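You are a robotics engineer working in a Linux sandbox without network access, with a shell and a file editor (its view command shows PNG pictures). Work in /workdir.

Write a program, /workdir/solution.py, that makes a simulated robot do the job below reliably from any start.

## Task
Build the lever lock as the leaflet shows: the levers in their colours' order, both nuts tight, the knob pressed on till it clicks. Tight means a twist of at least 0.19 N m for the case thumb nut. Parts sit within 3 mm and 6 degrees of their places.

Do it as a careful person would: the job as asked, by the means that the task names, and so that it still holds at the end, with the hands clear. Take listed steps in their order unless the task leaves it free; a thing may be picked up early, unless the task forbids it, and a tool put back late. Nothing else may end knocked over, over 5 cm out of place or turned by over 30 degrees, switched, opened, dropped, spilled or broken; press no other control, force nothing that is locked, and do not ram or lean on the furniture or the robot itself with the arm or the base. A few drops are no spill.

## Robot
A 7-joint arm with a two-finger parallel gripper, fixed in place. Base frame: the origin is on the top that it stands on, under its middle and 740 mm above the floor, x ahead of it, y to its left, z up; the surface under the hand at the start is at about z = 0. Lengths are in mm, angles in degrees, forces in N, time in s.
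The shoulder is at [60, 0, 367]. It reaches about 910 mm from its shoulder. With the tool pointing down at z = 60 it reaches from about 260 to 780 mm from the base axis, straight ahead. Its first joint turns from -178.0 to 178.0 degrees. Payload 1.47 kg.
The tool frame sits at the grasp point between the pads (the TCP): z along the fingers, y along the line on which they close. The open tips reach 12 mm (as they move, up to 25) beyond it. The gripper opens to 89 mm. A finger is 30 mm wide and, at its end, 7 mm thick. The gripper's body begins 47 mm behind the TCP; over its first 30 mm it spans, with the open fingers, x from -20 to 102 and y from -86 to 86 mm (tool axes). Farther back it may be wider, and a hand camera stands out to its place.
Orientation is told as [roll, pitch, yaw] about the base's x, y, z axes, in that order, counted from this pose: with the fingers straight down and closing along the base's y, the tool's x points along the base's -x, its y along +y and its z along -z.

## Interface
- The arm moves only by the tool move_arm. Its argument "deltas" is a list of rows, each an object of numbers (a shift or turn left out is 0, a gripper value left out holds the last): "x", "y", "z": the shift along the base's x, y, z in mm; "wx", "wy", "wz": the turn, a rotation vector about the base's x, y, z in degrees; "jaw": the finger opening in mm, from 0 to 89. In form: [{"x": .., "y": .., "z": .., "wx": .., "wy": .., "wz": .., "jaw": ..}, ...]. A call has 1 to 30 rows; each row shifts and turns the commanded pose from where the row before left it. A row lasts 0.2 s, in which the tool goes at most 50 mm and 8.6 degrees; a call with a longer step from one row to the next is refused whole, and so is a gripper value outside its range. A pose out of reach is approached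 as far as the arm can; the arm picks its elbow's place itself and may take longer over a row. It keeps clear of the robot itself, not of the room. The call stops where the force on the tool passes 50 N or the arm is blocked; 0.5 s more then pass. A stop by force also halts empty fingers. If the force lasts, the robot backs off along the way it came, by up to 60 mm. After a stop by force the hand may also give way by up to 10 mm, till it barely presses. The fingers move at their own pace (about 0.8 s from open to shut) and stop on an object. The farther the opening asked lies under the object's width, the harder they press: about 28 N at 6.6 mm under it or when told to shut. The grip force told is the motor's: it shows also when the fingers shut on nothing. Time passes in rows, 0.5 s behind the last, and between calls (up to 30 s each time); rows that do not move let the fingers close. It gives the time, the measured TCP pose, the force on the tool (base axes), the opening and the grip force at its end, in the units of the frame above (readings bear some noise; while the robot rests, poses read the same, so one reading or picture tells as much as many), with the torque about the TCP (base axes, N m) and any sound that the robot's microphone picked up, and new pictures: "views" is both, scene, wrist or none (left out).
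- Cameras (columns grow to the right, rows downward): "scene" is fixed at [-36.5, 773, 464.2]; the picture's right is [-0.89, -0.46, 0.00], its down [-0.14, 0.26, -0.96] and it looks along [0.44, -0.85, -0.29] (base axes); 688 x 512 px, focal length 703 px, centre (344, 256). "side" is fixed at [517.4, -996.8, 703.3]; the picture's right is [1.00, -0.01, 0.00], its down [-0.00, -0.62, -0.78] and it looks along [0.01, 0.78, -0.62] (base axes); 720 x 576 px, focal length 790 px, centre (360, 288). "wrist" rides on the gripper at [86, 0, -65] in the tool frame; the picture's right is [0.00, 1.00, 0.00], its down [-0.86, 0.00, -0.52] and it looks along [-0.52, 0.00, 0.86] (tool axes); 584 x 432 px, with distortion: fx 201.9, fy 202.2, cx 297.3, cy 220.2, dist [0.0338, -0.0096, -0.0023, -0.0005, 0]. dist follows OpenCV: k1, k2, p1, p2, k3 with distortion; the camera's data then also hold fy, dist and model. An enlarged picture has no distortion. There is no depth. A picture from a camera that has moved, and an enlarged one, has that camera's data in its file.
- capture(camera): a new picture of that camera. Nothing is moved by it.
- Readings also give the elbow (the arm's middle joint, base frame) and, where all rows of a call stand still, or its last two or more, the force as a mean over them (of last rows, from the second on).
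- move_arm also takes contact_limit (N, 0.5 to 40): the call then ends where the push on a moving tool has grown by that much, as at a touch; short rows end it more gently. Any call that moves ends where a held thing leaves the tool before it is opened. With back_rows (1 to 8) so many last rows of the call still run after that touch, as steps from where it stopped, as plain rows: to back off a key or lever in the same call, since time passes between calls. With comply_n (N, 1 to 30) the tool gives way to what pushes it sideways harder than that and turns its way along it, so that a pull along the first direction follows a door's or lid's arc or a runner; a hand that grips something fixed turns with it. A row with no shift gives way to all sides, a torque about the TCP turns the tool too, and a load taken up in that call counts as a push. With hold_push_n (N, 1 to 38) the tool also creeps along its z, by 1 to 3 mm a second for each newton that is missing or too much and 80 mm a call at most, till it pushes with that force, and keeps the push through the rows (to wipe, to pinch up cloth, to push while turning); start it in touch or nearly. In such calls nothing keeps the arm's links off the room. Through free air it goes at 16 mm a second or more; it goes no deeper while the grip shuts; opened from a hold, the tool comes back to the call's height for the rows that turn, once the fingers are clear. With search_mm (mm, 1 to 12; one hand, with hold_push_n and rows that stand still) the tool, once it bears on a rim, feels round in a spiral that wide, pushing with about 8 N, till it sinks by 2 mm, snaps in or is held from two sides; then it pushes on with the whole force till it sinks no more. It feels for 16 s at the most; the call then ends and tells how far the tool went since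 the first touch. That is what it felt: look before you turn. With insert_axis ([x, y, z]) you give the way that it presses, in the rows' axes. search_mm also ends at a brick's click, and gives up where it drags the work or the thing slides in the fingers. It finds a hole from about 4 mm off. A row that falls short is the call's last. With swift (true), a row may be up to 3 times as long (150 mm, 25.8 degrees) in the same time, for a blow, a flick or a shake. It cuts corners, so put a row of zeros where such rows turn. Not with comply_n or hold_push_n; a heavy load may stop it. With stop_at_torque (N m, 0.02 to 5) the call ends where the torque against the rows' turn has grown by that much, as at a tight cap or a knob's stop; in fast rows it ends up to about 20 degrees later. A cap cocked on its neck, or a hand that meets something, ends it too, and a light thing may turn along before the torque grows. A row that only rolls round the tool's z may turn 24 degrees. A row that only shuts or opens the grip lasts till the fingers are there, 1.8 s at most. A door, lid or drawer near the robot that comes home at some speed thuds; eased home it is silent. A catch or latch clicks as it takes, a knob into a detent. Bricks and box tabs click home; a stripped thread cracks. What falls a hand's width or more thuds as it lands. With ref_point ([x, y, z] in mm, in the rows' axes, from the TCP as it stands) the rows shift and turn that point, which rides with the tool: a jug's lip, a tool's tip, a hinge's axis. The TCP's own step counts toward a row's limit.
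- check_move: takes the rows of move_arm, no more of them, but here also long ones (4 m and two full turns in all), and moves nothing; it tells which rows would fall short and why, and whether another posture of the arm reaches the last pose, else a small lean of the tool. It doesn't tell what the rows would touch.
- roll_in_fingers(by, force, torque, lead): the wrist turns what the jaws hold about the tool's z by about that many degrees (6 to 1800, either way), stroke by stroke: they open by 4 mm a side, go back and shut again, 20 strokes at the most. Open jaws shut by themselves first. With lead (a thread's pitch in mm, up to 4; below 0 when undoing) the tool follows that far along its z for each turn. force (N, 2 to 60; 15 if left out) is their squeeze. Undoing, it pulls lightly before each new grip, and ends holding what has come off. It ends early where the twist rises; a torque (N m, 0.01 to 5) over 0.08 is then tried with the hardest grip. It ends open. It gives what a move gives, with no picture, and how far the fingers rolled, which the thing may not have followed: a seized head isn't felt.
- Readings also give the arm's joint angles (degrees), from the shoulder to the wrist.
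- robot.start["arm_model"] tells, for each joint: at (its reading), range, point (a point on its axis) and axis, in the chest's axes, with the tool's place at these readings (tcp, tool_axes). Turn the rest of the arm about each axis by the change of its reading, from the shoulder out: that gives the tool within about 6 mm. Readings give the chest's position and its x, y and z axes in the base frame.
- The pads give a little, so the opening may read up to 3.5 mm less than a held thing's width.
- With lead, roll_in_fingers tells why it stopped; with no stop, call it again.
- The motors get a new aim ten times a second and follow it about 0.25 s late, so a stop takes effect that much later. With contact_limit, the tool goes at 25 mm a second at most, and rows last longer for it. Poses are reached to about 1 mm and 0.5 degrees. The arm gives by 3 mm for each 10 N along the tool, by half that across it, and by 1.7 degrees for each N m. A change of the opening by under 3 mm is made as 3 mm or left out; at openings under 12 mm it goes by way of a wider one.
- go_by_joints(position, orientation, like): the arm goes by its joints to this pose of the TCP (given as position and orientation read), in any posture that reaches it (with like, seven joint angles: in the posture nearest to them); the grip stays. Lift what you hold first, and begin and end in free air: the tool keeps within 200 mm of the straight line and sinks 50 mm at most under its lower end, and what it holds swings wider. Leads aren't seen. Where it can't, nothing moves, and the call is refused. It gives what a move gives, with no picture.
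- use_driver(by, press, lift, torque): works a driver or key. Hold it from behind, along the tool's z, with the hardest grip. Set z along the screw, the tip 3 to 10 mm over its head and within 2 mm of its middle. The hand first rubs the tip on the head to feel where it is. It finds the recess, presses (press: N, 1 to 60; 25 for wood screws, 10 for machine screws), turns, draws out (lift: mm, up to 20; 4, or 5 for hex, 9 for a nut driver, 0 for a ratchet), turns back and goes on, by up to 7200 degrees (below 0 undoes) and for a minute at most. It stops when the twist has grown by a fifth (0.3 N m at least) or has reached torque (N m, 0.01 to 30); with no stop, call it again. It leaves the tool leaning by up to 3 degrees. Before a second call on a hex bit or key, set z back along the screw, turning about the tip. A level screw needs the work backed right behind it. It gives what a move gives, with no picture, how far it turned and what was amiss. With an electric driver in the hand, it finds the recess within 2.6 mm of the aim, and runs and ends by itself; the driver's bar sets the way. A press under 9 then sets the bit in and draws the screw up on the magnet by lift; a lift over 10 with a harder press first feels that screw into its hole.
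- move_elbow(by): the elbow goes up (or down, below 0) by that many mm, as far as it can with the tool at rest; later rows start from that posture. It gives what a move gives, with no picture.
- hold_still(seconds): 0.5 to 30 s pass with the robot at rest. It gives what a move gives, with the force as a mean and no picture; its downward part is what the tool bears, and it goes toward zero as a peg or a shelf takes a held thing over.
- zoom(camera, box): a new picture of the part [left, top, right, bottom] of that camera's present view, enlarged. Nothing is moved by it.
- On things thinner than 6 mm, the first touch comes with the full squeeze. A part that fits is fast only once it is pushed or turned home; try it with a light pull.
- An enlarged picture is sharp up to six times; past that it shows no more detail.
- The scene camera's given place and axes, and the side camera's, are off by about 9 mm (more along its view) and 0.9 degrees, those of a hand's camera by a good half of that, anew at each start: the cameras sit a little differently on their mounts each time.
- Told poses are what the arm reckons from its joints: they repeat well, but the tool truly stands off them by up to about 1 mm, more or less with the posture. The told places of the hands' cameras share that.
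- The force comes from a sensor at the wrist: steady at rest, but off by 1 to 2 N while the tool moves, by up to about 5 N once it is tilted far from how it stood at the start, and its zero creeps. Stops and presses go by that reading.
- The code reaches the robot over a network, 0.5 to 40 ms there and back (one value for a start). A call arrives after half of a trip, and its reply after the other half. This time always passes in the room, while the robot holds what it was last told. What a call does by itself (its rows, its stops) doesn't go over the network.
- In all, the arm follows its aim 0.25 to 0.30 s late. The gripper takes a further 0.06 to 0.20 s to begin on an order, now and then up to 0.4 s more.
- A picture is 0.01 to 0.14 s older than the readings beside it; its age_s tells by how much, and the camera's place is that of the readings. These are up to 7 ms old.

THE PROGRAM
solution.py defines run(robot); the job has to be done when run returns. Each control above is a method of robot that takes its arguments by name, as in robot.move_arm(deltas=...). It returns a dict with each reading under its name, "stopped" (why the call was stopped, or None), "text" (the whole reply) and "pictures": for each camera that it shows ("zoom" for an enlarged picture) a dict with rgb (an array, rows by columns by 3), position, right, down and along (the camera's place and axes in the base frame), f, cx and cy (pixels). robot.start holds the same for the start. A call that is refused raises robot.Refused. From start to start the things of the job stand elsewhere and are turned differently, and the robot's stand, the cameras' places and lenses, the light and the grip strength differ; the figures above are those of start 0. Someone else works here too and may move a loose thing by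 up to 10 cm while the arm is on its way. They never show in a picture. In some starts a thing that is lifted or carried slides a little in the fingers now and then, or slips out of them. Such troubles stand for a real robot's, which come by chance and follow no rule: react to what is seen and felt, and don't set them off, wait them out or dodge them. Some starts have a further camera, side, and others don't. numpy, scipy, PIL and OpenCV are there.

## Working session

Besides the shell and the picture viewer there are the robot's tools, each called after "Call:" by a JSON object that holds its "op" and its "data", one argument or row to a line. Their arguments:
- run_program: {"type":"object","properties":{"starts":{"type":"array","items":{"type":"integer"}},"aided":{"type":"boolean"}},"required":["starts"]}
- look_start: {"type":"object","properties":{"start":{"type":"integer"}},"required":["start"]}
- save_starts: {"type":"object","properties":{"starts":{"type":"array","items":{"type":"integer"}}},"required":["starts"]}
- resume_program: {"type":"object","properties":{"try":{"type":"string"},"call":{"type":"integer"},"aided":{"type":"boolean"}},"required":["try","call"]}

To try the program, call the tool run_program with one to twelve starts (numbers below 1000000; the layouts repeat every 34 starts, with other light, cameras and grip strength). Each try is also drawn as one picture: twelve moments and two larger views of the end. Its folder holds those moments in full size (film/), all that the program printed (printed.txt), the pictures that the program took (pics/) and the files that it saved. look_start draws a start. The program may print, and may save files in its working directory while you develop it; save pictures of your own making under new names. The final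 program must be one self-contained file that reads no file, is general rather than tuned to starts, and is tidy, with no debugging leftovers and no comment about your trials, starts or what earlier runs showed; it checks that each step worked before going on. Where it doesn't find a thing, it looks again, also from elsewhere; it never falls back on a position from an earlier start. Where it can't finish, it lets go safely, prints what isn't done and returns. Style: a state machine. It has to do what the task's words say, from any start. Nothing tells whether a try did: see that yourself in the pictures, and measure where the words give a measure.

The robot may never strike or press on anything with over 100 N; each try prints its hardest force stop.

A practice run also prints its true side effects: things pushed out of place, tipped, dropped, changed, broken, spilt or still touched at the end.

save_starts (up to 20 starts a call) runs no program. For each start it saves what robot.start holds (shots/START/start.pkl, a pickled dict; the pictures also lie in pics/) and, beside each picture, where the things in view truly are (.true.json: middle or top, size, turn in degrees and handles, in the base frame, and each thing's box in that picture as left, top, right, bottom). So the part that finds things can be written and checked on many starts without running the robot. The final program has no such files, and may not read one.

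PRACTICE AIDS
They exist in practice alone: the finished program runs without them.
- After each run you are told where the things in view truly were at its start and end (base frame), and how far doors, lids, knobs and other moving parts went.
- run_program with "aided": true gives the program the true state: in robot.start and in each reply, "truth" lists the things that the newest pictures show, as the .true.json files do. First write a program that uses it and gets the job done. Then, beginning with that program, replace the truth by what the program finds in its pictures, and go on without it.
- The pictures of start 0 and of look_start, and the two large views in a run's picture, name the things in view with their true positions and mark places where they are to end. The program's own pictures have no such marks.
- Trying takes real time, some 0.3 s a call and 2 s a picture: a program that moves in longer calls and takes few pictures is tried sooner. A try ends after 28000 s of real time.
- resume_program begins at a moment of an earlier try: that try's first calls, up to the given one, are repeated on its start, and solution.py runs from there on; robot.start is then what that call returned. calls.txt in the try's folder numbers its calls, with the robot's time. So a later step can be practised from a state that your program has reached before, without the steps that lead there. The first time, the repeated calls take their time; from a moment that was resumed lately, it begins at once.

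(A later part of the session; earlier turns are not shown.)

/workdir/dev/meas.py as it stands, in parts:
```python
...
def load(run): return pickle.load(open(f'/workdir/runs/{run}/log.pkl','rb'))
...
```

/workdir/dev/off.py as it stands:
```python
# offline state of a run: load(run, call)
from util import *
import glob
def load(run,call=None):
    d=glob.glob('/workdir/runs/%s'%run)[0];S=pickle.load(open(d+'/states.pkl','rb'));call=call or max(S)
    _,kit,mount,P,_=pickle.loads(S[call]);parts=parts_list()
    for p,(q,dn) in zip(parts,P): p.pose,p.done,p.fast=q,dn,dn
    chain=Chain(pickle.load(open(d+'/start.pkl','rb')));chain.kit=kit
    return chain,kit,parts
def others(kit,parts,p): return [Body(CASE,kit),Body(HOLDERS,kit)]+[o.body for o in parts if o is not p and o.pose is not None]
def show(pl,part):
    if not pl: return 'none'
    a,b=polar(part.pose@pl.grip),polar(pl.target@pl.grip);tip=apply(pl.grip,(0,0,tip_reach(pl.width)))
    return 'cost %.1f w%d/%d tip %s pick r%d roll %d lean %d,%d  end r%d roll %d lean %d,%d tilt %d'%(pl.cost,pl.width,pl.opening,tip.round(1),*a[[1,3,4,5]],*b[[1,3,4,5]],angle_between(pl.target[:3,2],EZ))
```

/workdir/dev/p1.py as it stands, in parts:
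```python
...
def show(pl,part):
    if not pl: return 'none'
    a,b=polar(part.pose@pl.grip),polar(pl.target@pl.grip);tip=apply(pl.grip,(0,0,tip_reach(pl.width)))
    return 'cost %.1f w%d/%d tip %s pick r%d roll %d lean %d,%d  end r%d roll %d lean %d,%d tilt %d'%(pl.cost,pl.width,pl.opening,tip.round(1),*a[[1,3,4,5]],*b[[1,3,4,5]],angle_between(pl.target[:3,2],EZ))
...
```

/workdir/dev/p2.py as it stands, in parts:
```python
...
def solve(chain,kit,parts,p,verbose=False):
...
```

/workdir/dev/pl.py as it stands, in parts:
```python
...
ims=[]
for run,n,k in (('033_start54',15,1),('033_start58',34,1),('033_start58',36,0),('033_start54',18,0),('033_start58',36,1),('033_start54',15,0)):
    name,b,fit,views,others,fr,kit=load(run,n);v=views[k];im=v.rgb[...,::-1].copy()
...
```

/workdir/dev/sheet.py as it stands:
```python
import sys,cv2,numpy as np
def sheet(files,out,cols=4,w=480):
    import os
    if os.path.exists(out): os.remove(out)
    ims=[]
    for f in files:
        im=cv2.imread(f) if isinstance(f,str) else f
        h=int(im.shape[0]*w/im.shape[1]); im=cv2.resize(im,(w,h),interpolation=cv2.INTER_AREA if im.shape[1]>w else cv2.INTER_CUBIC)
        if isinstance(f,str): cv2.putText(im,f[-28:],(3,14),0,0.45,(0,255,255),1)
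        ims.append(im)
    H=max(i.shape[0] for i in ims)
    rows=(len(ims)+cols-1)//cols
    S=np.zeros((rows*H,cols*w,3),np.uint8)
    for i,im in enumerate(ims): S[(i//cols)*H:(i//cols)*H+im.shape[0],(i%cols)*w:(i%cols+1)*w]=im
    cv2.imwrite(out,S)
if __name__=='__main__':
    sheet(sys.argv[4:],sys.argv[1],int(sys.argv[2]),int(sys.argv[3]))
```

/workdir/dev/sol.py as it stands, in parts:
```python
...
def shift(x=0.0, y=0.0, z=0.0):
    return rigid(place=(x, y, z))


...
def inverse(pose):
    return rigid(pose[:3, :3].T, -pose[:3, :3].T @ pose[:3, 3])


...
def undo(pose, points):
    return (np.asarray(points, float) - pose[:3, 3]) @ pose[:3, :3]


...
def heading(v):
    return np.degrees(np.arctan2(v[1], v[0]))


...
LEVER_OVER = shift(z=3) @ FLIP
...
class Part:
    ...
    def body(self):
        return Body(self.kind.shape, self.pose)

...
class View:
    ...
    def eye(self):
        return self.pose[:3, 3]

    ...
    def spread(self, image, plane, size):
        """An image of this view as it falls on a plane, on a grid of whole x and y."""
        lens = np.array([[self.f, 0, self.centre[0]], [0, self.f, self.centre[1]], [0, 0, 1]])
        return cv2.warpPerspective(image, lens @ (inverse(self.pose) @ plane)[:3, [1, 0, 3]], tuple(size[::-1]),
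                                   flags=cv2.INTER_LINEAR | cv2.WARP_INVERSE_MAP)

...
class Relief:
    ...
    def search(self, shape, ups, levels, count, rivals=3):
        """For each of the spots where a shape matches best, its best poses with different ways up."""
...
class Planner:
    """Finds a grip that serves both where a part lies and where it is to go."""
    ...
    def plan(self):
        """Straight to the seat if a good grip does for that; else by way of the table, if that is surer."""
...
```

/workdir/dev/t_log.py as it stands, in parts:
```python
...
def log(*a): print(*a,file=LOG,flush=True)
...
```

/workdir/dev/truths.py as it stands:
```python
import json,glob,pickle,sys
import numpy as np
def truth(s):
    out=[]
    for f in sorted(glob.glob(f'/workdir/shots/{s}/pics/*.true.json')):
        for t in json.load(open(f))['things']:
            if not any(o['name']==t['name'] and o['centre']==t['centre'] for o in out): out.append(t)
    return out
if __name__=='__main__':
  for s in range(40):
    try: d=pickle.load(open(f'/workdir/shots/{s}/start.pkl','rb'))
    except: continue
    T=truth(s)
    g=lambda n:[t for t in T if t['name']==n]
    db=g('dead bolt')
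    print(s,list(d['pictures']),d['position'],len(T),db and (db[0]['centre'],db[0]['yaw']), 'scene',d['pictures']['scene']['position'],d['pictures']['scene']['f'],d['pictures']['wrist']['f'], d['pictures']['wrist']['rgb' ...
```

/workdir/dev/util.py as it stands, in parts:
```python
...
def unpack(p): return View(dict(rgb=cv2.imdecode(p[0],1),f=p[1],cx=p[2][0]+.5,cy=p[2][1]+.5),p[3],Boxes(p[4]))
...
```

```bash
cd /workdir; dev/D 037_start60 "second" 22; dev/L 037_start60 1100 1140 190 | grep -v "miss" | cut -c1-170 | sed -n '18,48p'; dev/D 037_start60 "keep" 22
```

```text
  DROP second nut row 21
!! FAILURE the second nut slipped
  true case thumb nut [-31.0 -103.0 18.0] tilt 180
  sight second nut 0.56@-29,-102
  F91 second nut 0.60 seen 290 [-0.2 0.2 0.0 -0.2 -0.0 -120.0] at [-30.1 -102.0 18.1] tilt 180.0
  plan TABLE cost 20.2 w24/35 tip [2.3 8.7 -0.9] pick r497 roll -89 lean 59,0  end r534 roll 113 lean 20,-9 tilt 97
  true case thumb nut [-29.0 -99.0 18.0] tilt 180
  true case thumb nut [55.0 8.0 72.0] tilt 0
  F92 hand second nut 0.61 seen 155 [0.3 0.9 0.0 -0.0 -0.0 -0.2] at [-26.6 -98.0 31.3] tilt 179.8
  F93 hand second nut 0.52 seen 157 [-0.2 -1.0 -0.2 -0.1 -0.3 -0.4] at [21.3 -210.7 72.4] tilt 97.3
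  true case thumb nut [15.0 -209.0 13.0] tilt 90
  F94 second nut 0.51 seen 188 [-3.7 1.3 -0.7 83.9 145.4 0.4] at [16.2 -208.5 12.7] tilt 90.0
  plan TABLE cost 10.6 w24/31 tip [0.0 3.0 7.1] pick r543 roll 116 lean -26,13  end r551 roll 10 lean 5,29 tilt 29
  F95 hand second nut 0.49 seen 96 [0.2 -0.4 0.0 0.1 0.1 -0.9] at [16.2 -208.6 26.5] tilt 90.0
  F96 hand second nut 0.59 seen 96 [0.3 0.1 0.1 0.0 0.1 -0.1] at [20.5 -209.9 66.8] tilt 30.0
  true case thumb nut [27.0 -209.0 7.0] tilt 0
  F97 second nut 0.61 seen 201 [7.6 1.8 0.3 -0.8 0.4 165.3] at [27.6 -208.3 7.1] tilt 0.0
  plan seat cost 1.0 w24/35 tip [0.0 0.0 1.7] pick r549 roll 10 lean 0,0  end r481 roll -149 lean 0,0 tilt 0
  F98 hand second nut 0.73 seen 78 [-0.1 -0.4 -0.2 -0.1 -0.3 0.0] at [27.3 -208.1 19.0] tilt 0.5
  F99 hand second nut 0.68 seen 73 [-0.4 0.4 -0.2 -0.0 0.1 0.0] at [-56.9 -30.2 91.9] tilt 0.3
  F100 hand second nut 0.68 seen 73 [-0.2 0.0 -0.1 -0.1 -0.0 -0.0] at [-57.1 -30.4 90.6] tilt 0.3
  F101 hand second nut 0.68 seen 78 [-0.2 -0.1 -0.1 -0.0 0.1 0.0] at [-58.1 -30.0 90.3] tilt 0.3
#1115 t1455 n24 d[36.4 -57.1 -14.2] -> [29.0 -220.4 90.3] F[-0.2 -0.6 0.0] M[0.1 0.0 0.02] w88.4 j[-92 50 47 105 -49 48 -105] 
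F97 best_fit second nut score 0.61 seen 201 moved [7.6 1.8 0.3 -0.8 0.4 165.3] at [27.6 -208.3 7.1] tilt 0.0
== choose_grip second nut call 1116 real 1567 mem 492
== approach second nut call 1116 real 1568 mem 492
plan seat cost 1.0 w24/35 tip [0.0 0.0 1.7] pick r549 roll 10 lean 0,0  end r481 roll -149 lean 0,0 tilt 0
#1117 t1458 move_e n0 d[0.0 0.0 0.0] by=250 -> [29.1 -220.9 90.8] F[0.0 -0.7 -0.5] M[0.13 0.01 0.02] w88.4 j[-55 36 5 109 -5 35 -133]  out of reach, approached as far as 
#1119 t1464 n24 d[7.7 9.5 -6.4] -> [27.4 -207.6 84.4] F[-0.5 -0.8 -0.2] M[0.12 -0.05 0.02] w35.4 j[-26 40 -24 108 26 37 -6] 
== pick second nut call 1120 real 1572 mem 492
#1121 t1466 n8 d[-0.5 -0.7 -31.4] c=4 -> [27.2 -208.3 53.2] F[-0.3 -0.5 0.1] M[0.09 -0.03 0.03] w35.4 j[-28 44 -22 107 27 34 -8] 
#1122 t1469 n12 d[0.0 -0.2 -25.2] c=3 -> [27.3 -208.3 28.1] F[-0.3 -0.6 0.1] M[0.1 -0.04 0.02] w35.4 j[-29 47 -20 106 29 32 -8] 
#1123 t1470 n1 d[0.0 0.0 0.0] -> [27.3 -208.3 28.1] F[-0.3 -0.4 0.1] M[0.1 -0.05 0.02] w24.8 
== lift second nut call 1123 real 1576 mem 492
#1124 t1471 n4 d[0.0 0.0 12.0] c=25 -> [27.1 -208.2 39.6] F[-0.1 -0.6 -0.7] M[0.11 0.01 0.01] w24.8 
F98 fit_in_hand second nut score 0.73 seen 78 moved [-0.1 -0.4 -0.2 -0.1 -0.3 0.0] at [27.3 -208.1 19.0] tilt 0.5
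== carry second nut call 1125 real 1578 mem 492
#1127 t1478 n30 d[64.9 186.8 72.2] -> [-57.0 -30.4 112.2] F[-0.3 -0.7 -0.6] M[0.11 -0.03 0.03] w24.8 j[-43 25 14 125 -12 32 -142] 
== insert second nut call 1127 real 1584 mem 492
F99 fit_in_hand second nut score 0.68 seen 73 moved [-0.4 0.4 -0.2 -0.0 0.1 0.0] at [-56.9 -30.2 91.9] tilt 0.3
#1129 t1479 n2 d[-0.6 0.4 -1.3] c=4 -> [-57.5 -30.7 110.8] F[-0.2 -0.8 -0.2] M[0.11 -0.01 0.01] w24.8 
F100 fit_in_hand second nut score 0.68 seen 73 moved [-0.2 0.0 -0.1 -0.1 -0.0 -0.0] at [-57.1 -30.4 90.6] tilt 0.3
kit moved [0.0 0.0 0.0] (none)
#1132 t1480 n2 d[-0.1 0.5 -0.0] -> [-58.6 -30.1 110.6] F[-0.3 -0.4 -0.4] M[0.08 -0.03 0.02] w24.8 
#1133 t1482 n2 d[0.0 -0.0 0.0] -> [-58.1 -30.2 111.5] F[-0.1 -0.3 -0.4] M[0.06 -0.02 0.01] w24.8 
#1134 t1484 n14 d[-0.0 0.0 -19.3] c=2.5 -> [-58.1 -30.2 103.3] F[-0.2 -0.5 0.2] M[0.11 0.0 0.02] w24.8 j[-42 26 14 125 -12 31 -141] stopped in row 8: TOUCH; the commanded
#1135 t1485 n3 d[0.0 0.0 7.5] c=15 -> [-58.4 -30.1 110.6] F[-0.3 -0.5 -0.4] M[0.09 -0.02 0.01] w24.8 
#1136 t1486 n2 d[-0.1 0.0 0.0] c=4 -> [-58.5 -30.1 110.5] F[-0.3 -0.4 -0.7] M[0.08 -0.03 0.02] w24.8 
F101 fit_in_hand second nut score 0.68 seen 78 moved [-0.2 -0.1 -0.1 -0.0 0.1 0.0] at [-58.1 -30.0 90.3] tilt 0.3
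kit moved [0.0 0.0 0.0] (none)
#1139 t1487 n2 d[0.1 0.5 0.1] -> [-59.0 -29.5 111.1] F[-0.3 -0.3 -0.6] M[0.07 -0.03 0.02] w24.8 
#1140 t1488 n2 d[0.0 -0.2 -0.1] -> [-58.9 -29.6 111.0] F[-0.3 -0.3 -0.5] M[0.06 -0.03 0.02] w24.8 
  DROP keep row 15
  F69 hand keep 0.39 seen 143 [-2.2 -2.7 18.0 -2.6 0.1 0.2] at [94.4 1.8 69.2] tilt 2.4
!! FAILURE the keep slipped
  true bolt keep [91.0 -1.0 45.0] tilt 0
  F70 keep 0.51 seen 463 [0.0 0.1 -0.1 0.1 0.1 -0.8] at [92.0 0.1 44.9] tilt 0.2
  F71 cover 0.42 seen 418 [-0.1 -0.3 -0.1 -0.0 -0.1 0.1] at [237.9 69.8 27.2] tilt 0.3
  plan seat cost 4.7 w24/35 tip [16.6 4.0 12.5] pick r802 roll 17 lean -9,-28  end r555 roll 18 lean -9,-28 tilt 0
  F72 hand cover 0.46 seen 253 [0.7 -0.0 -0.0 -0.0 -0.1 0.1] at [237.7 69.6 38.9] tilt 0.2
  DROP cover row 4
!! FAILURE the cover slipped
  true clear lock cover [225.0 65.0 27.0] tilt 0
  F73 cover 0.49 seen 419 [-0.1 -0.1 0.3 0.1 -0.3 0.2] at [224.8 65.9 27.2] tilt 0.3
  plan seat cost 3.7 w24/35 tip [10.9 4.0 10.1] pick r787 roll 17 lean -5,-19  end r553 roll 18 lean -6,-19 tilt 0
  F74 hand cover 0.45 seen 256 [0.1 -0.1 -0.4 0.0 0.0 0.1] at [224.7 65.9 39.7] tilt 0.2
  F75 hand cover 0.45 seen 258 [0.2 -0.1 0.1 -0.1 0.1 0.1] at [-0.5 0.1 92.5] tilt 0.1
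  F76 hand cover 0.46 seen 258 [0.0 -0.0 0.0 -0.0 -0.0 -0.0] at [-0.4 0.1 92.0] tilt 0.1
  true clear lock cover [0.0 -0.0 69.0] tilt 0
  F77 seat cover 0.55 seen 269 [0.6 0.2 0.2 0.5 0.6 0.7] at [0.6 0.2 68.7] tilt 0.7
  F78 first nut 0.61 seen 200 [-0.1 -0.2 0.1 0.0 -0.1 0.0] at [-8.8 -221.7 6.8] tilt 0.0
  plan seat cost 1.0 w24/35 tip [0.0 0.0 1.7] pick r516 roll -5 lean 0,0  end r601 roll -149 lean 0,0 tilt 0
  F79 hand first nut 0.78 seen 77 [-0.1 -0.0 -0.2 0.1 -0.2 -0.0] at [-8.7 -221.9 19.4] tilt 0.3
  DROP first nut row 6
```

```bash
cd /workdir; dev/L 037_start60 936 1062 190 | grep -v "miss\|sight [skf]" | grep -v "^#.* w88" | cut -c1-210 | head -50
```

```text
== pick second nut call 936 real 1361 mem 373
#937 t1244 n8 d[-0.4 -0.0 -31.3] c=4 -> [74.7 -182.0 51.9] F[-0.3 -0.7 -0.2] M[0.11 -0.02 0.02] w35.4 j[-18 55 -33 93 40 45 59] 
#938 t1246 n11 d[0.2 0.0 -24.9] c=3 -> [74.7 -182.3 26.7] F[-0.1 -0.5 -0.2] M[0.08 0.02 0.02] w35.4 j[-19 58 -32 92 41 43 58] 
#939 t1248 n1 d[0.0 0.0 0.0] -> [74.7 -182.3 26.7] F[-0.1 -0.5 -0.3] M[0.07 0.02 0.02] w0.0 
!! FAILURE the fingers did not close on the second nut
== recover second nut call 939 real 1364 mem 373
#940 t1249 n1 d[0.0 0.0 0.0] -> [74.7 -182.3 26.6] F[-0.1 -0.5 -0.3] M[0.08 0.02 0.02] w11.9 
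#941 t1252 n10 d[0.0 0.0 43.7] c=25 -> [75.3 -181.6 71.1] F[-0.3 -0.6 -0.5] M[0.12 -0.01 0.02] w11.9 j[-17 53 -34 94 38 46 60] 
== survey second nut call 941 real 1367 mem 373
V12
F87 best_fit second nut score 0.53 seen 238 moved [0.1 0.2 -0.1 -0.2 -0.8 -0.2] at [111.5 -120.1 53.4] tilt 1.0
== next_part second nut call 1002 real 1429 mem 492
== inspect second nut call 1002 real 1429 mem 492
F88 best_fit second nut score 0.08 seen 177 moved [-21.3 -11.5 7.5 -70.7 82.3 70.5] at [53.6 -192.9 14.2] tilt 98.6
== seek second nut call 1008 real 1434 mem 492
V13
== next_part second nut call 1026 real 1445 mem 492
== inspect second nut call 1026 real 1445 mem 492
F89 best_fit second nut score 0.58 seen 183 moved [0.0 0.0 -0.3 0.0 -0.0 -0.0] at [23.5 -194.2 6.5] tilt 0.0
== choose_grip second nut call 1032 real 1452 mem 492
== approach second nut call 1032 real 1453 mem 492
plan seat cost 1.0 w24/35 tip [0.0 0.0 1.7] pick r546 roll 0 lean 0,0  end r485 roll -149 lean 0,0 tilt 0
#1034 t1336 n24 d[-13.8 0.3 -6.9] -> [24.3 -194.6 84.3] F[-0.2 -0.5 -0.1] M[0.08 0.02 0.02] w35.4 j[-47 36 -0 110 0 34 0] 
== pick second nut call 1035 real 1457 mem 492
#1036 t1339 n8 d[-0.3 0.3 -31.8] c=4 -> [24.4 -194.9 52.5] F[-0.2 -0.5 -0.3] M[0.08 0.0 0.02] w35.4 j[-47 41 0 108 1 31 -1] 
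#1037 t1342 n12 d[-0.2 0.5 -25.2] c=3 -> [23.9 -194.4 27.3] F[0.0 -0.5 0.0] M[0.08 0.04 0.02] w35.4 j[-46 44 -1 108 0 28 -0] 
#1038 t1343 n1 d[0.0 0.0 0.0] -> [24.0 -194.3 27.4] F[0.1 -0.2 0.2] M[0.04 0.04 0.02] w24.8 
== lift second nut call 1038 real 1460 mem 492
#1039 t1344 n4 d[0.0 0.0 12.0] c=25 -> [23.3 -194.3 39.4] F[0.1 -0.6 -0.6] M[0.11 0.03 0.01] w24.8 
F90 fit_in_hand second nut score 0.76 seen 77 moved [0.1 0.1 -0.2 0.0 -0.3 -0.0] at [22.9 -194.6 19.1] tilt 0.6
== carry second nut call 1040 real 1462 mem 492
DROP second nut row 21
#1042 t1349 n22 d[52.0 139.2 72.5] -> [-37.5 -58.6 112.2] F[0.0 -0.4 0.0] M[0.07 0.02 0.01] w34.0 j[-62 30 30 121 -25 35 -103] 
#1043 t1350 n1 d[0.0 0.0 0.0] -> [-37.7 -58.4 112.1] F[0.0 -0.5 -0.3] M[0.09 0.03 0.01] w0.0 
!! FAILURE the second nut slipped
== recover second nut call 1043 real 1468 mem 492
== trace_fall second nut call 1043 real 1468 mem 492
#1044 t1351 n2 d[0.0 0.0 0.0] c=25 -> [-37.7 -58.4 112.1] F[-0.1 -0.6 -0.2] M[0.1 0.01 0.02] w0.0 
== seek second nut call 1044 real 1469 mem 492
true case thumb nut [-31.0 -103.0 18.0] tilt 180
V14
== next_part second nut call 1062 real 1481 mem 492
== inspect second nut call 1062 real 1481 mem 492
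```

```bash
cd /workdir; dev/L 037_start60 1062 1085 190 | grep -v "miss\|sight [skf]"  | cut -c1-210 | head -30
```

```text
== next_part second nut call 1062 real 1481 mem 492
== inspect second nut call 1062 real 1481 mem 492
#1064 t1364 n8 d[-90.5 -94.1 -120.5] -> [16.0 -136.3 115.6] F[-0.1 -0.6 -0.2] M[0.1 0.02 0.02] w88.7 j[-69 36 30 111 -26 40 -122] 
#1067 t1369 n16 d[-3.0 40.8 -14.8] -> [-14.9 -110.1 101.0] F[0.0 -0.7 -0.1] M[0.12 0.03 0.0] w88.7 j[-49 39 13 100 -10 58 -39] 
F91 best_fit second nut score 0.60 seen 290 moved [-0.2 0.2 0.0 -0.2 -0.0 -120.0] at [-30.1 -102.0 18.1] tilt 180.0
kit seen [-2.46 -3.97 -0.13] PUSHED
== choose_grip second nut call 1069 real 1487 mem 492
== approach second nut call 1069 real 1493 mem 492
plan TABLE cost 20.2 w24/35 tip [2.3 8.7 -0.9] pick r497 roll -89 lean 59,0  end r534 roll 113 lean 20,-9 tilt 97
#1071 t1378 n16 d[-13.1 6.2 -16.5] -> [-25.8 -111.0 84.5] F[-0.6 -0.4 0.0] M[0.04 -0.02 0.01] w35.7 j[-98 62 45 105 18 54 -128] 
true case thumb nut [-29.0 -99.0 18.0] tilt 180
true case thumb nut [55.0 8.0 72.0] tilt 0
== pick second nut call 1072 real 1497 mem 492
#1073 t1380 n6 d[-0.1 -0.5 -21.2] c=4 -> [-25.9 -111.5 63.5] F[0.0 -0.7 0.1] M[0.05 0.05 0.07] w35.7 j[-97 64 44 103 17 54 -129] 
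#1074 t1383 n12 d[0.0 0.0 -25.0] c=3 -> [-25.7 -111.5 37.8] F[0.0 -0.5 0.0] M[0.05 0.04 0.06] w35.7 j[-96 68 42 101 16 53 -130] 
#1075 t1384 n1 d[0.0 0.0 0.0] -> [-25.7 -111.5 37.9] F[0.1 -0.6 0.3] M[0.07 0.04 0.07] w24.8 
== lift second nut call 1075 real 1502 mem 492
#1076 t1385 n4 d[0.0 0.0 12.0] c=25 -> [-25.8 -111.2 50.7] F[-0.1 -0.3 -0.5] M[0.05 0.01 0.02] w24.8 
F92 fit_in_hand second nut score 0.61 seen 155 moved [0.3 0.9 0.0 -0.0 -0.0 -0.2] at [-26.6 -98.0 31.3] tilt 179.8
== carry second nut call 1077 real 1505 mem 492
#1078 t1387 move_e n0 d[0.0 0.0 0.0] by=250 -> [-25.4 -110.9 50.8] F[-0.5 -0.3 -0.6] M[0.05 0.0 0.0] w24.8 j[-71 55 14 99 48 66 -148]  out of reach, approached as far as the arm can:row 1
#1080 t1393 n30 d[-53.5 -107.6 40.4] -> [12.2 -225.7 91.2] F[-0.1 -0.6 -0.6] M[0.1 0.01 0.06] w24.8 j[-36 35 -21 115 60 38 62] 
#1081 t1394 n3 d[0.0 0.0 -3.2] -> [12.1 -225.6 87.8] F[-0.1 -0.7 -0.6] M[0.11 0.0 0.06] w24.8 
== set_down second nut call 1081 real 1514 mem 492
F93 fit_in_hand second nut score 0.52 seen 157 moved [-0.2 -1.0 -0.2 -0.1 -0.3 -0.4] at [21.3 -210.7 72.4] tilt 97.3
#1083 t1398 n12 d[-0.3 1.1 -50.9] c=4 -> [10.7 -224.8 36.5] F[-0.3 -0.4 -0.4] M[0.07 0.0 0.05] w24.8 j[-39 43 -17 112 66 35 56] 
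#1084 t1400 n8 d[0.0 -0.0 -10.0] c=3.0 -> [10.8 -224.6 29.6] F[-0.4 -0.6 0.2] M[0.08 -0.03 0.05] w24.8 j[-39 44 -17 112 66 35 56] stopped in row 8: TOUCH; the commanded pose now lies on the 
== release second nut call 1084 real 1519 mem 492
#1085 t1400 n1 d[0.0 0.0 0.0] -> [10.8 -224.6 29.6] F[-0.4 -0.5 0.0] M[0.08 -0.03 0.06] w36.7 
```

```bash
cd /workdir; for d in runs/029* runs/033* runs/035* runs/037*; do echo $d $(grep -c "kit moved" $d/log.txt) none $(grep -c "(none)" $d/log.txt) $(grep "PUSHED" $d/log.txt | cut -c1-40| tr '\n' ' '); done | awk '$4>0 || NF>4'; grep -h -B3 "(none)" runs/029*/log.txt runs/033*/log.txt runs/035*/log.txt | grep fit_in | awk '{print $3,$4}' | sort | uniq -c;  dev/D 037_start53 spindle 22; dev/D 037_start56 key 16; dev/D 037_start53 red 16
```

```text
runs/029_start59 17 none 1
runs/029_start64 17 none 1
runs/033_start45 20 none 1
runs/033_start52 24 none 1
runs/035_start68 19 none 1
runs/035_start82 17 none 2
runs/035_start83 17 none 1
runs/037_start53 23 none 4 kit seen [-2.39 0.2 0.09] PUSHED kit moved [2.11 -0.06 0.02] PUSHED
runs/037_start56 20 none 3
runs/037_start57 31 none 24
runs/037_start60 174 none 170 kit seen [-2.46 -3.97 -0.13] PUSHED
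      1 first nut
      1 key score
      1 knob score
      2 second nut
      3 spindle score
  DROP spindle row 8
!! FAILURE the spindle slipped
  true knob spindle [2.0 -13.0 79.0] tilt 71
  F159 spindle 0.30 seen 138 [-0.6 -1.3 -5.4 -3.7 5.3 -13.3] at [-42.6 32.7 57.1] tilt 6.5
  sight spindle 
  sight spindle 0.31@-18,134 0.27@1,173
  F160 spindle 0.13 seen 265 [2.0 0.3 -3.3 -2.1 -1.0 -2.2] at [-16.5 134.6 17.5] tilt 104.4
  F161 spindle 0.23 seen 267 [2.4 1.4 -2.7 55.9 3.2 16.6] at [4.1 174.6 9.4] tilt 84.7
  sight spindle 0.25@-79,60 0.25@-81,14
  F162 spindle 0.12 seen 255 [3.6 0.9 1.5 -12.3 -3.9 -1.1] at [-76.0 61.5 62.3] tilt 96.6
  F163 spindle 0.22 seen 268 [0.8 -0.2 -0.8 3.2 -27.6 1.0] at [-80.8 14.8 60.2] tilt 91.3
  sight spindle 0.34@-16,134 0.29@-101,-12 0.27@65,176 0.26@-82,-19
  F164 spindle 0.29 seen 255 [1.3 -0.7 -3.0 -11.5 -4.1 -1.3] at [-15.2 134.1 16.2] tilt 90.7
  F165 spindle 0.20 seen 227 [2.5 14.8 -9.9 -114.6 14.5 -19.4] at [-99.4 2.3 34.0] tilt 94.7
  F166 spindle 0.21 seen 264 [-3.6 -2.8 5.0 -96.0 -2.0 -11.8] at [61.8 173.7 11.9] tilt 99.5
  F167 spindle 0.25 seen 201 [2.3 -4.2 -0.8 2.5 17.2 -4.1] at [-79.8 -23.8 57.9] tilt 89.4
  sight spindle 0.30@-20,129
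  F168 spindle 0.26 seen 258 [4.1 8.4 -5.3 -168.7 0.6 -2.1] at [-16.1 138.2 15.0] tilt 90.1
  sight spindle 0.31@73,-257 0.27@-310,-98 0.27@86,-257 0.26@-311,-111 0.25@11,34
  F169 spindle 0.21 seen 253 [-1.6 -1.9 -3.6 1.6 2.6 -1.1] at [72.1 -259.6 1.9] tilt 90.3
  F170 spindle 0.23 seen 254 [0.2 -14.6 1.0 172.4 -8.2 49.9] at [-310.1 -112.7 7.9] tilt 86.4
  F171 spindle 0.16 seen 254 [-18.6 -1.4 -4.5 -2.0 -0.2 179.8] at [67.8 -259.2 1.2] tilt 88.7
  DROP key row 7
  F135 hand key 0.27 seen 62 [-5.1 1.0 14.1 0.1 -19.6 -1.1] at [8.5 3.1 115.1] tilt 19.6
!! FAILURE the key slipped
  true bit key [36.0 -10.0 77.0] tilt 80
  F136 key 0.07 seen 210 [-0.1 -2.8 -1.5 -1.9 0.3 11.6] at [13.9 1.2 73.5] tilt 1.9
  sight key 0.45@35,-9 0.39@15,-15 0.35@45,18 0.32@27,38 0.28@-84,1 0.28@-8,18
  F137 key 0.38 seen 389 [-0.3 -0.2 -0.5 -0.6 -0.6 -0.6] at [34.9 -10.0 76.4] tilt 79.0
  F138 key 0.30 seen 391 [4.1 0.3 -1.5 1.6 -2.4 8.5] at [19.1 -15.3 76.2] tilt 78.4
  F139 key 0.29 seen 398 [-0.4 1.4 -0.9 -0.8 0.1 2.9] at [45.1 19.6 80.8] tilt 87.9
  F140 key 0.29 seen 397 [-4.0 0.8 -1.7 -1.1 -1.5 7.9] at [23.2 38.8 85.4] tilt 98.3
  sight key 
  sight key 0.43@34,-9 0.43@34,-9 0.35@-78,17 0.33@13,-15 0.32@-91,12 0.32@-91,12 0.30@-4,27 0.29@34,32 0.29@36,32
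  F141 key 0.41 seen 399 [0.4 -0.1 -0.3 0.1 -1.2 -0.0] at [35.1 -9.7 76.6] tilt 79.1
  F142 key 0.38 seen 389 [-0.2 -0.3 -0.1 0.4 -0.2 -0.4] at [35.0 -10.0 76.5] tilt 78.9
  plan seat cost 5.6 w28/39 tip [-0.0 -6.0 59.6] pick r411 roll 88 lean -28,-3  end r390 roll 120 lean 42,-25 tilt 0
  F143 hand key 0.38 seen 182 [0.2 0.8 0.2 1.1 -0.1 -0.0] at [35.0 -10.3 89.4] tilt 78.7
  DROP red lever row 8
!! FAILURE the red lever slipped
  true red lock lever [-108.0 28.0 23.0] tilt 19
  sight red lever 0.32@-251,110 0.27@8,120
  F9 red lever 0.16 seen 480 [4.7 10.4 -22.8 -118.4 49.6 -29.7] at [12.7 130.8 12.5] tilt 180.0
  sight red lever 0.88@-251,-5 0.82@-251,111 0.75@-251,-63 0.68@-251,-121 0.33@-251,111 0.32@-251,-5 0.31@-251,-62 0.28@-251,-120
  sight red lever 0.36@4,72 0.33@-12,72 0.32@-19,72 0.31@-37,72 0.30@-251,110 0.26@-61,72
  F10 red lever 0.17 seen 279 [-1.2 -0.3 1.8 5.3 3.4 -0.0] at [2.8 71.8 24.7] tilt 81.2
  F11 red lever 0.06 seen 359 [0.2 0.5 -4.0 6.0 4.3 0.5] at [-12.3 72.7 19.3] tilt 80.3
  F12 red lever 0.07 seen 300 [0.8 0.0 -2.5 -0.9 1.9 -0.9] at [-19.0 72.2 20.6] tilt 87.2
  F13 red lever 0.06 seen 356 [-1.0 0.2 -4.9 4.0 4.9 0.2] at [-38.6 72.4 18.1] tilt 82.1
  sight red lever 0.80@-251,-4 0.72@-251,-62 0.63@-251,-120 0.32@-251,-4 0.30@-251,-62 0.29@-251,-120
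  sight red lever 0.68@-251,111
  F14 red lever 0.59 seen 484 [0.8 -0.1 0.1 0.0 -0.0 0.5] at [-250.7 111.2 20.9] tilt 0.0
  sight red lever 0.61@-108,28
  F15 red lever 0.54 seen 528 [0.2 0.1 -0.3 9.3 0.3 2.9] at [-108.6 28.3 23.8] tilt 18.3
```

```bash
cd /workdir; python3 - <<'E'
import glob,re
for d in sorted(glob.glob('runs/02[1-9]*')+glob.glob('runs/03[0-5]*')):
    try: L=open(d+'/log.txt').read().splitlines()
    except: continue
    for i,l in enumerate(L):
        if 'slipped' in l and l.startswith('!!'):
            st=[x for x in L[:i] if x.startswith('==')][-1].split()[1]
            mv=[x for x in L[:i] if re.match(r'\s+#\d+ t',x)]
            a,b=mv[-2],mv[-1]
            g=lambda x:re.search(r't(\d+).* n(\d+) .*-> (\[.*?\]).* w(\S+)',x).groups()
            nxt=[x for x in L[i:] if 'best_fit' in x and float(x.split('score')[1].split()[0])>.4][:1]
            print(d[5:],l[15:-8],st,'from',g(a)[2],'to',g(b)[2],'dt',int(g(b)[0])-int(g(a)[0]),'n',g(b)[1],'w',g(b)[3],re.search(r'row \d+',b)[0] if 'row' in b else '', '| lands',re.search(r'at \[.*',nxt[0])[0] if nxt else '')
E
```

```text
021_start10 first nut slipped out of the carry from [38.2 -240.3 39.6] to [45.6 -216.3 112.1] dt 2 n 30 w 0.0 row 6 | lands at [-24.8 -168.5 12.2] tilt 90.0
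021_start10 first nut slipped out of the carry from [-23.0 -181.8 42.9] to [7.5 -196.0 92.7] dt 2 n 20 w 0.0 row 6 | lands at [33.0 -206.1 7.2] tilt 180.0
021_start14 follower slipped out of the carry from [220.5 -67.8 56.1] to [148.3 -24.6 117.9] dt 2 n 17 w 0.0 row 7 | lands at [184.4 -50.3 24.6] tilt 0.0
021_start28 follower slipped out of the insert from [-42.6 24.3 106.3] to [-40.9 24.3 86.6] dt 2 n 7 w 0.0 row 5 | lands at [45.8 -120.0 40.3] tilt 0.1
024_start14 follower carry from [220.5 -67.8 55.1] to [164.6 -33.3 101.6] dt 2 n 17 w 0.0 row 5 | lands at [214.0 -71.2 24.9] tilt 0.1
024_start14 latch bolt carry from [114.0 -264.2 37.9] to [112.1 -196.7 124.8] dt 3 n 18 w 0.0 row 6 | lands at [104.5 -236.8 9.3] tilt 0.1
024_start14 latch bolt carry from [108.2 -240.3 37.8] to [107.0 -212.4 115.9] dt 2 n 18 w 0.0 row 5 | lands at [91.8 -240.4 9.1] tilt 0.1
024_start27 latch bolt carry from [204.8 -72.1 48.6] to [196.3 -65.1 111.3] dt 3 n 14 w 0.0 row 4 | lands at [202.8 -68.8 20.1] tilt 0.1
024_start6 red lever insert from [31.5 -24.9 110.3] to [32.1 -25.7 90.6] dt 4 n 6 w 0.0 row 6 | lands at [7.4 -16.2 51.3] tilt 81.9
025_start14 latch bolt carry from [-176.0 55.5 52.1] to [-45.5 54.3 100.5] dt 2 n 17 w 0.0 row 10 | lands at [-86.2 52.6 38.6] tilt 0.5
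025_start22 yellow lever finish from [-220.4 -64.0 43.5] to [-220.4 -64.7 69.0] dt 2 n 6 w 40.0  | lands at [46.3 -119.9 41.0] tilt 0.2
025_start22 yellow lever finish from [-221.0 -63.7 37.3] to [-220.5 -63.5 62.5] dt 2 n 6 w 52.5  | lands at [46.3 -119.9 41.0] tilt 0.2
025_start22 keep carry from [227.4 -254.5 38.7] to [222.0 -251.9 84.2] dt 2 n 9 w 0.0 row 5 | lands at [229.5 -272.7 15.2] tilt 90.0
025_start22 keep carry from [227.8 -273.2 39.8] to [218.6 -269.8 85.8] dt 2 n 7 w 0.0 row 5 | lands at [231.8 -270.1 15.5] tilt 90.1
025_start28 spindle lift from [45.9 -119.8 72.2] to [45.7 -119.8 102.5] dt 2 n 8 w 0.0 row 7 | lands at [45.7 -119.4 41.2] tilt 0.6
029_start64 yellow lever carry from [-219.5 -63.7 57.4] to [-94.0 -47.9 113.5] dt 2 n 14 w 0.0 row 7 | lands at [-162.5 -58.4 12.8] tilt 0.0
029_start64 follower carry from [229.9 -234.5 43.8] to [173.0 -139.7 126.6] dt 2 n 21 w 0.0 row 7 | lands at [241.5 -193.5 8.0] tilt 89.9
029_start64 follower carry from [239.0 -179.3 46.2] to [184.7 -75.9 86.6] dt 5 n 21 w 0.0 row 19 | lands at [161.1 -81.1 19.2] tilt 89.9
029_start64 follower carry from [170.5 -66.9 57.4] to [172.0 -74.9 100.2] dt 1 n 15 w 0.0 row 4 | lands at [158.7 -81.3 19.3] tilt 90.0
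029_start64 first nut carry from [-10.2 -209.2 39.3] to [10.0 -171.4 95.7] dt 3 n 30 w 0.0 row 8 | lands at [38.0 -201.9 7.1] tilt 180.0
033_start36 red lever carry from [-226.1 52.9 53.7] to [-202.2 51.4 89.2] dt 2 n 16 w 0.0 row 3 | lands at [-249.1 53.3 20.9] tilt 0.0
033_start38 keep carry from [219.1 -196.5 67.5] to [196.6 -147.8 154.3] dt 2 n 25 w 0.0 row 7 | lands at [208.4 -179.1 23.4] tilt 11.1
033_start45 second nut carry from [-23.6 -224.2 39.5] to [-22.6 -210.2 84.9] dt 1 n 29 w 0.0 row 4 | lands at [-20.8 -198.5 6.8] tilt 0.0
033_start52 second nut carry from [89.4 -216.6 39.4] to [80.1 -199.2 100.3] dt 2 n 29 w 0.0 row 4 | lands at [90.4 -216.2 6.4] tilt 0.0
033_start58 dead bolt carry from [-148.6 -71.7 55.0] to [-132.8 -65.8 111.4] dt 1 n 17 w 0.0 row 4 | lands at [-148.8 -83.7 30.9] tilt 0.2
035_start76 dead bolt carry from [-138.6 -65.7 56.0] to [-93.4 -52.9 110.8] dt 2 n 20 w 0.0 row 6 | lands at [-115.1 -68.3 24.0] tilt 0.1
```

```bash
cd /workdir/dev; python3 - <<'E'
import json,glob
names=set()
for f in glob.glob('../shots/0/pics/*.true.json'):
    d=json.load(open(f)); d=d if isinstance(d,list) else d.get('things',d)
    for t in d: names.add(t['name'])
print(names)
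E
cat util.py; cat > p7.py <<'E'
from p2 import *
import sol
S=sorted(pickle.load(open('../runs/037_start57/states.pkl','rb')));print([c for c in S if 370<c<520])
for call in [c for c in S if 378<c<450]:
  chain,kit,parts=load('037_start57',call);p=parts[3]
  if p.pose is None: continue
  print(call,undo(kit,p.body.middle).round(),heading((inverse(kit)@p.pose)[:3,0]).round(),p.pose[2,2].round(2))
  if p.pose[2,2]<0: p.pose=p.pose@LEVER_OVER
  for foot in (176,400):
    sol.LEAFLET_FOOT=foot
    pl=Planner(chain,kit,others(kit,parts,p),p);print(foot,show(pl.plan(),p))
E
python3 p7.py
```

```text
{'clear lock cover', 'blue lock lever', 'latch bolt', 'white lock lever', 'knob spindle', 'bit key', 'dead bolt', 'yellow lock lever', 'red lock lever', 'key curtain', 'bolt keep', 'case thumb nut', 'green lock lever', 'latch follower', 'door knob'}
import pickle,glob,cv2,time,sys
from sol import *
from sheet import sheet
from truths import truth
def unpack(p): return View(dict(rgb=cv2.imdecode(p[0],1),f=p[1],cx=p[2][0]+.5,cy=p[2][1]+.5),p[3],Boxes(p[4]))
def last(s,f='survey.pkl'): return sorted(glob.glob(f'/workdir/runs/*_start{s}/{f}'))[-1]
def survey(s):
    d=pickle.load(open(last(s),'rb'))
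    return d[0],[[unpack(p) for p in st] for st in d[2] if st],{k:[unpack(p) for p in v] for k,v in (d[3] if len(d)>3 else {}).items()}
def draw(view,bodies=(),others=(),z=1,text=''):
    im=cv2.resize(view.rgb[...,::-1],None,fx=z,fy=z,interpolation=cv2.INTER_CUBIC)
    for b in bodies:
        _,w,px,n=view.contour(b,others)
        for q in px: cv2.circle(im,tuple(int(v) for v in (q+.5)*z*16-8),int(14*z),(255,0,255),-1,cv2.LINE_AA,4)
    cv2.putText(im,text,(4,26),0,.8,(255,255,0),2)
    return im
[400, 437, 498]
400 [-178.  128.   12.] 59.0 -1.0
176 cost 17.4 w28/34 tip [54.   0.   5.8] pick r335 roll -18 lean 6,-18  end r556 roll 50 lean -15,-12 tilt 0
400 cost 3.8 w28/35 tip [54.   0.   1.2] pick r347 roll -17 lean -3,9  end r463 roll 5 lean 1,9 tilt 0
437 [-182.  131.   13.] 62.0 1.0
176 cost 14.9 w34/41 tip [45.6  1.  -0.1] pick r333 roll 144 lean 0,0  end r550 roll 99 lean 0,0 tilt 0
400 cost 3.2 w28/35 tip [54.   0.  -0.3] pick r345 roll -19 lean -3,9  end r463 roll 5 lean 1,9 tilt 0
```

```bash
cd /workdir/dev; cat > l1.py <<'E'
from util import *
def surv(run,n=0):
    kit,meta,st=pickle.load(open(glob.glob('/workdir/runs/%s*/survey%d.pkl'%(run,n))[0],'rb'));return kit,meta,[[unpack(p) for p in s] for s in st]
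if __name__=='__main__':
  ims=[]
  for run in ('035_start68','035_start75','035_start78','037_start57','037_start50','033_start54'):
    kit,_,st=surv(run)
    plane=kit@shift(-350,50,0)
    size=np.array([800,220]);acc=np.zeros((800,220,3));n=np.zeros((800,220,1))
    for s in st[3:5]+st[:1]+st[8:]:
      for v in s:
        m=v.spread(v.unscreened,plane,size)[...,None]*(n==0);acc+=v.spread(v.rgb,plane,size)*m;n+=m
    im=np.uint8(acc/np.maximum(n,1)).transpose(1,0,2)[::-1,:,::-1].copy()
    for x in range(-300,450,100): cv2.putText(im,str(x),(x+350-10,215),0,.4,(0,255,255));cv2.line(im,(x+350,190),(x+350,200),(0,255,255))
    cv2.line(im,(0,220-126),(20,220-126),(0,255,255));ims.append(im)
  cv2.imwrite('s.png',np.vstack([np.hstack(ims[i:i+2]) for i in (0,2,4)]))
E
python3 l1.py
```

```text
(no output)
```

View /workdir/dev/s.png

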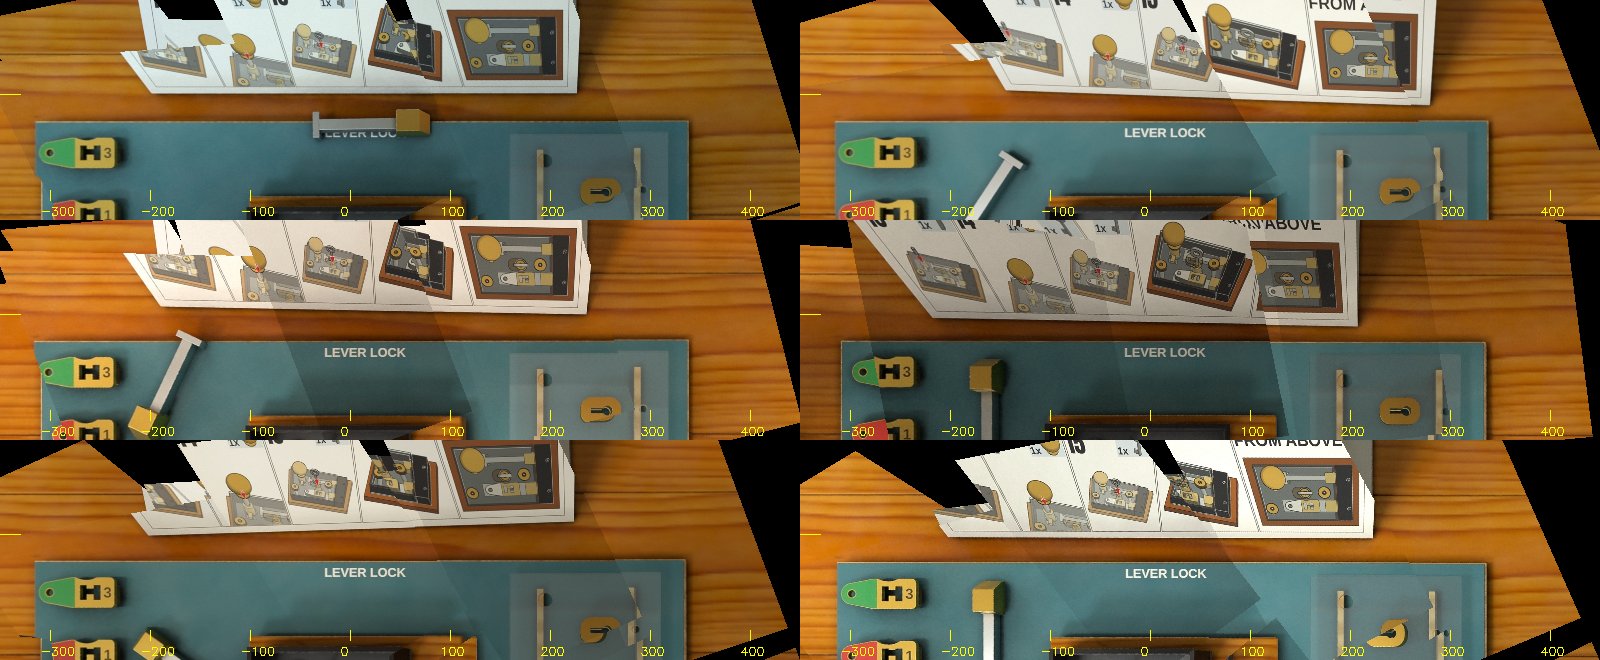

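```bash
cd /workdir; dev/L 037_start57 405 444 190 | grep -v "miss\|sight [skf]" | grep -v "^#.* w88" | cut -c1-180 | head -34; cd dev; cat > p7.py <<'E'
from p2 import *
chain,kit,parts=load('037_start57',437);p=parts[3]
for dx,dy in ((0,0),(.2,.2),(0,.5),(5,3)):
  for over_ in (0,1):
    q=p.pose;p.pose=kit@shift(dx,dy)@inverse(kit)@q@(LEVER_OVER if over_ else np.eye(4));p.releases=()
    print(dx,dy,over_,solve(chain,kit,parts,p));p.pose=q
E
python3 p7.py
```

```text
F27 best_fit green lever score 0.66 seen 531 moved [0.5 -0.3 0.2 92.5 154.3 -0.1] at [-177.2 128.0 12.7] tilt 0.1
== choose_grip green lever call 406 real 483 mem 449
== approach green lever call 406 real 485 mem 449
plan TABLE cost 17.4 w28/34 tip [54.0 0.0 5.8] pick r335 roll -18 lean 6,-18  end r556 roll 50 lean -15,-12 tilt 0
#411 t490 n18 d[100.8 460.8 -152.5] -> [-167.0 145.7 87.7] F[0.3 0.2 0.3] M[-0.02 0.05 0.0] w33.7 j[-61 21 57 167 29 -20 -52] 
== pick green lever call 412 real 493 mem 449
#413 t492 n6 d[0.1 -0.1 -21.5] c=4 -> [-166.8 145.5 65.6] F[0.2 0.6 0.4] M[-0.09 0.05 -0.02] w33.7 j[-54 29 49 165 30 -26 -55] 
#414 t495 n12 d[0.0 -0.0 -27.5] c=3 -> [-166.7 145.8 39.4] F[0.1 0.5 0.2] M[-0.05 0.02 -0.02] w33.7 j[-50 37 43 163 28 -33 -57] stopped in row 12: TOUCH; the commanded pose now lie
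#415 t496 n1 d[0.0 0.0 0.0] -> [-166.4 145.7 39.8] F[0.6 -0.6 1.3] M[-0.06 0.04 0.0] w27.2 
== lift green lever call 415 real 498 mem 449
#416 t497 n5 d[0.0 0.0 18.4] c=25 -> [-166.6 146.5 57.1] F[0.2 0.3 0.0] M[-0.03 0.03 -0.01] w0.0 stopped in row 5: the held thing left the tool; the commanded pose is now the measu
!! FAILURE the green lever slipped
== recover green lever call 416 real 500 mem 449
== trace_fall green lever call 416 real 500 mem 449
#417 t498 n5 d[0.0 0.0 17.8] c=25 -> [-166.9 146.3 74.9] F[-0.1 0.2 0.0] M[-0.02 -0.01 -0.01] w0.0 
== seek green lever call 417 real 500 mem 449
true green lock lever [-182.0 130.0 12.0] tilt 1
V6
sight green lever 0.64@-182,130 0.43@-104,169 0.30@-249,-62 0.27@-251,-5
== next_part green lever call 437 real 521 mem 449
== inspect green lever call 437 real 521 mem 449
F28 best_fit green lever score 0.62 seen 485 moved [0.1 0.1 -0.6 83.7 159.3 -0.3] at [-181.9 130.7 12.4] tilt 179.9
== choose_grip green lever call 443 real 530 mem 449
!! FAILURE no grip was found for the green lever
== recover green lever call 443 real 531 mem 449
== survey green lever call 444 real 532 mem 449
0 0 0 (True, ['T[0. 0. 1.]* c14.9 L0>0 j3 2s', 'seat c2.8 L0>0 j21 0s'])
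0 0 1 (True, ['T[ 0.  0. -1.]* c42.0 L0>0 j3 2s', 'T[0.9 0.  0.4] c24.6 L60>52 j77 3s', 'seat c2.8 L0>0 j21 0s'])
0.2 0.2 0 (True, ['T[0. 0. 1.]* c14.9 L0>0 j3 2s', 'seat c2.8 L0>0 j21 0s'])
0.2 0.2 1 (True, ['T[ 0.  0. -1.]* c42.0 L0>0 j3 2s', 'T[0.9 0.  0.4] c24.6 L60>52 j77 3s', 'seat c2.8 L0>0 j21 0s'])
0 0.5 0 (True, ['T[0. 0. 1.]* c14.9 L0>0 j3 2s', 'seat c2.8 L0>0 j21 0s'])
0 0.5 1 (True, ['T[ 0.  0. -1.]* c42.0 L0>0 j3 2s', 'T[0.9 0.  0.4] c24.6 L60>52 j77 3s', 'seat c2.8 L0>0 j21 0s'])
5 3 0 (True, ['T[0. 0. 1.]* c14.6 L0>0 j4 2s', 'seat c2.8 L0>0 j21 0s'])
5 3 1 (True, ['T[ 0.  0. -1.]* c41.8 L0>0 j4 2s', 'T[0.9 0.  0.4] c24.6 L60>52 j77 3s', 'seat c2.8 L0>0 j21 0s'])
```

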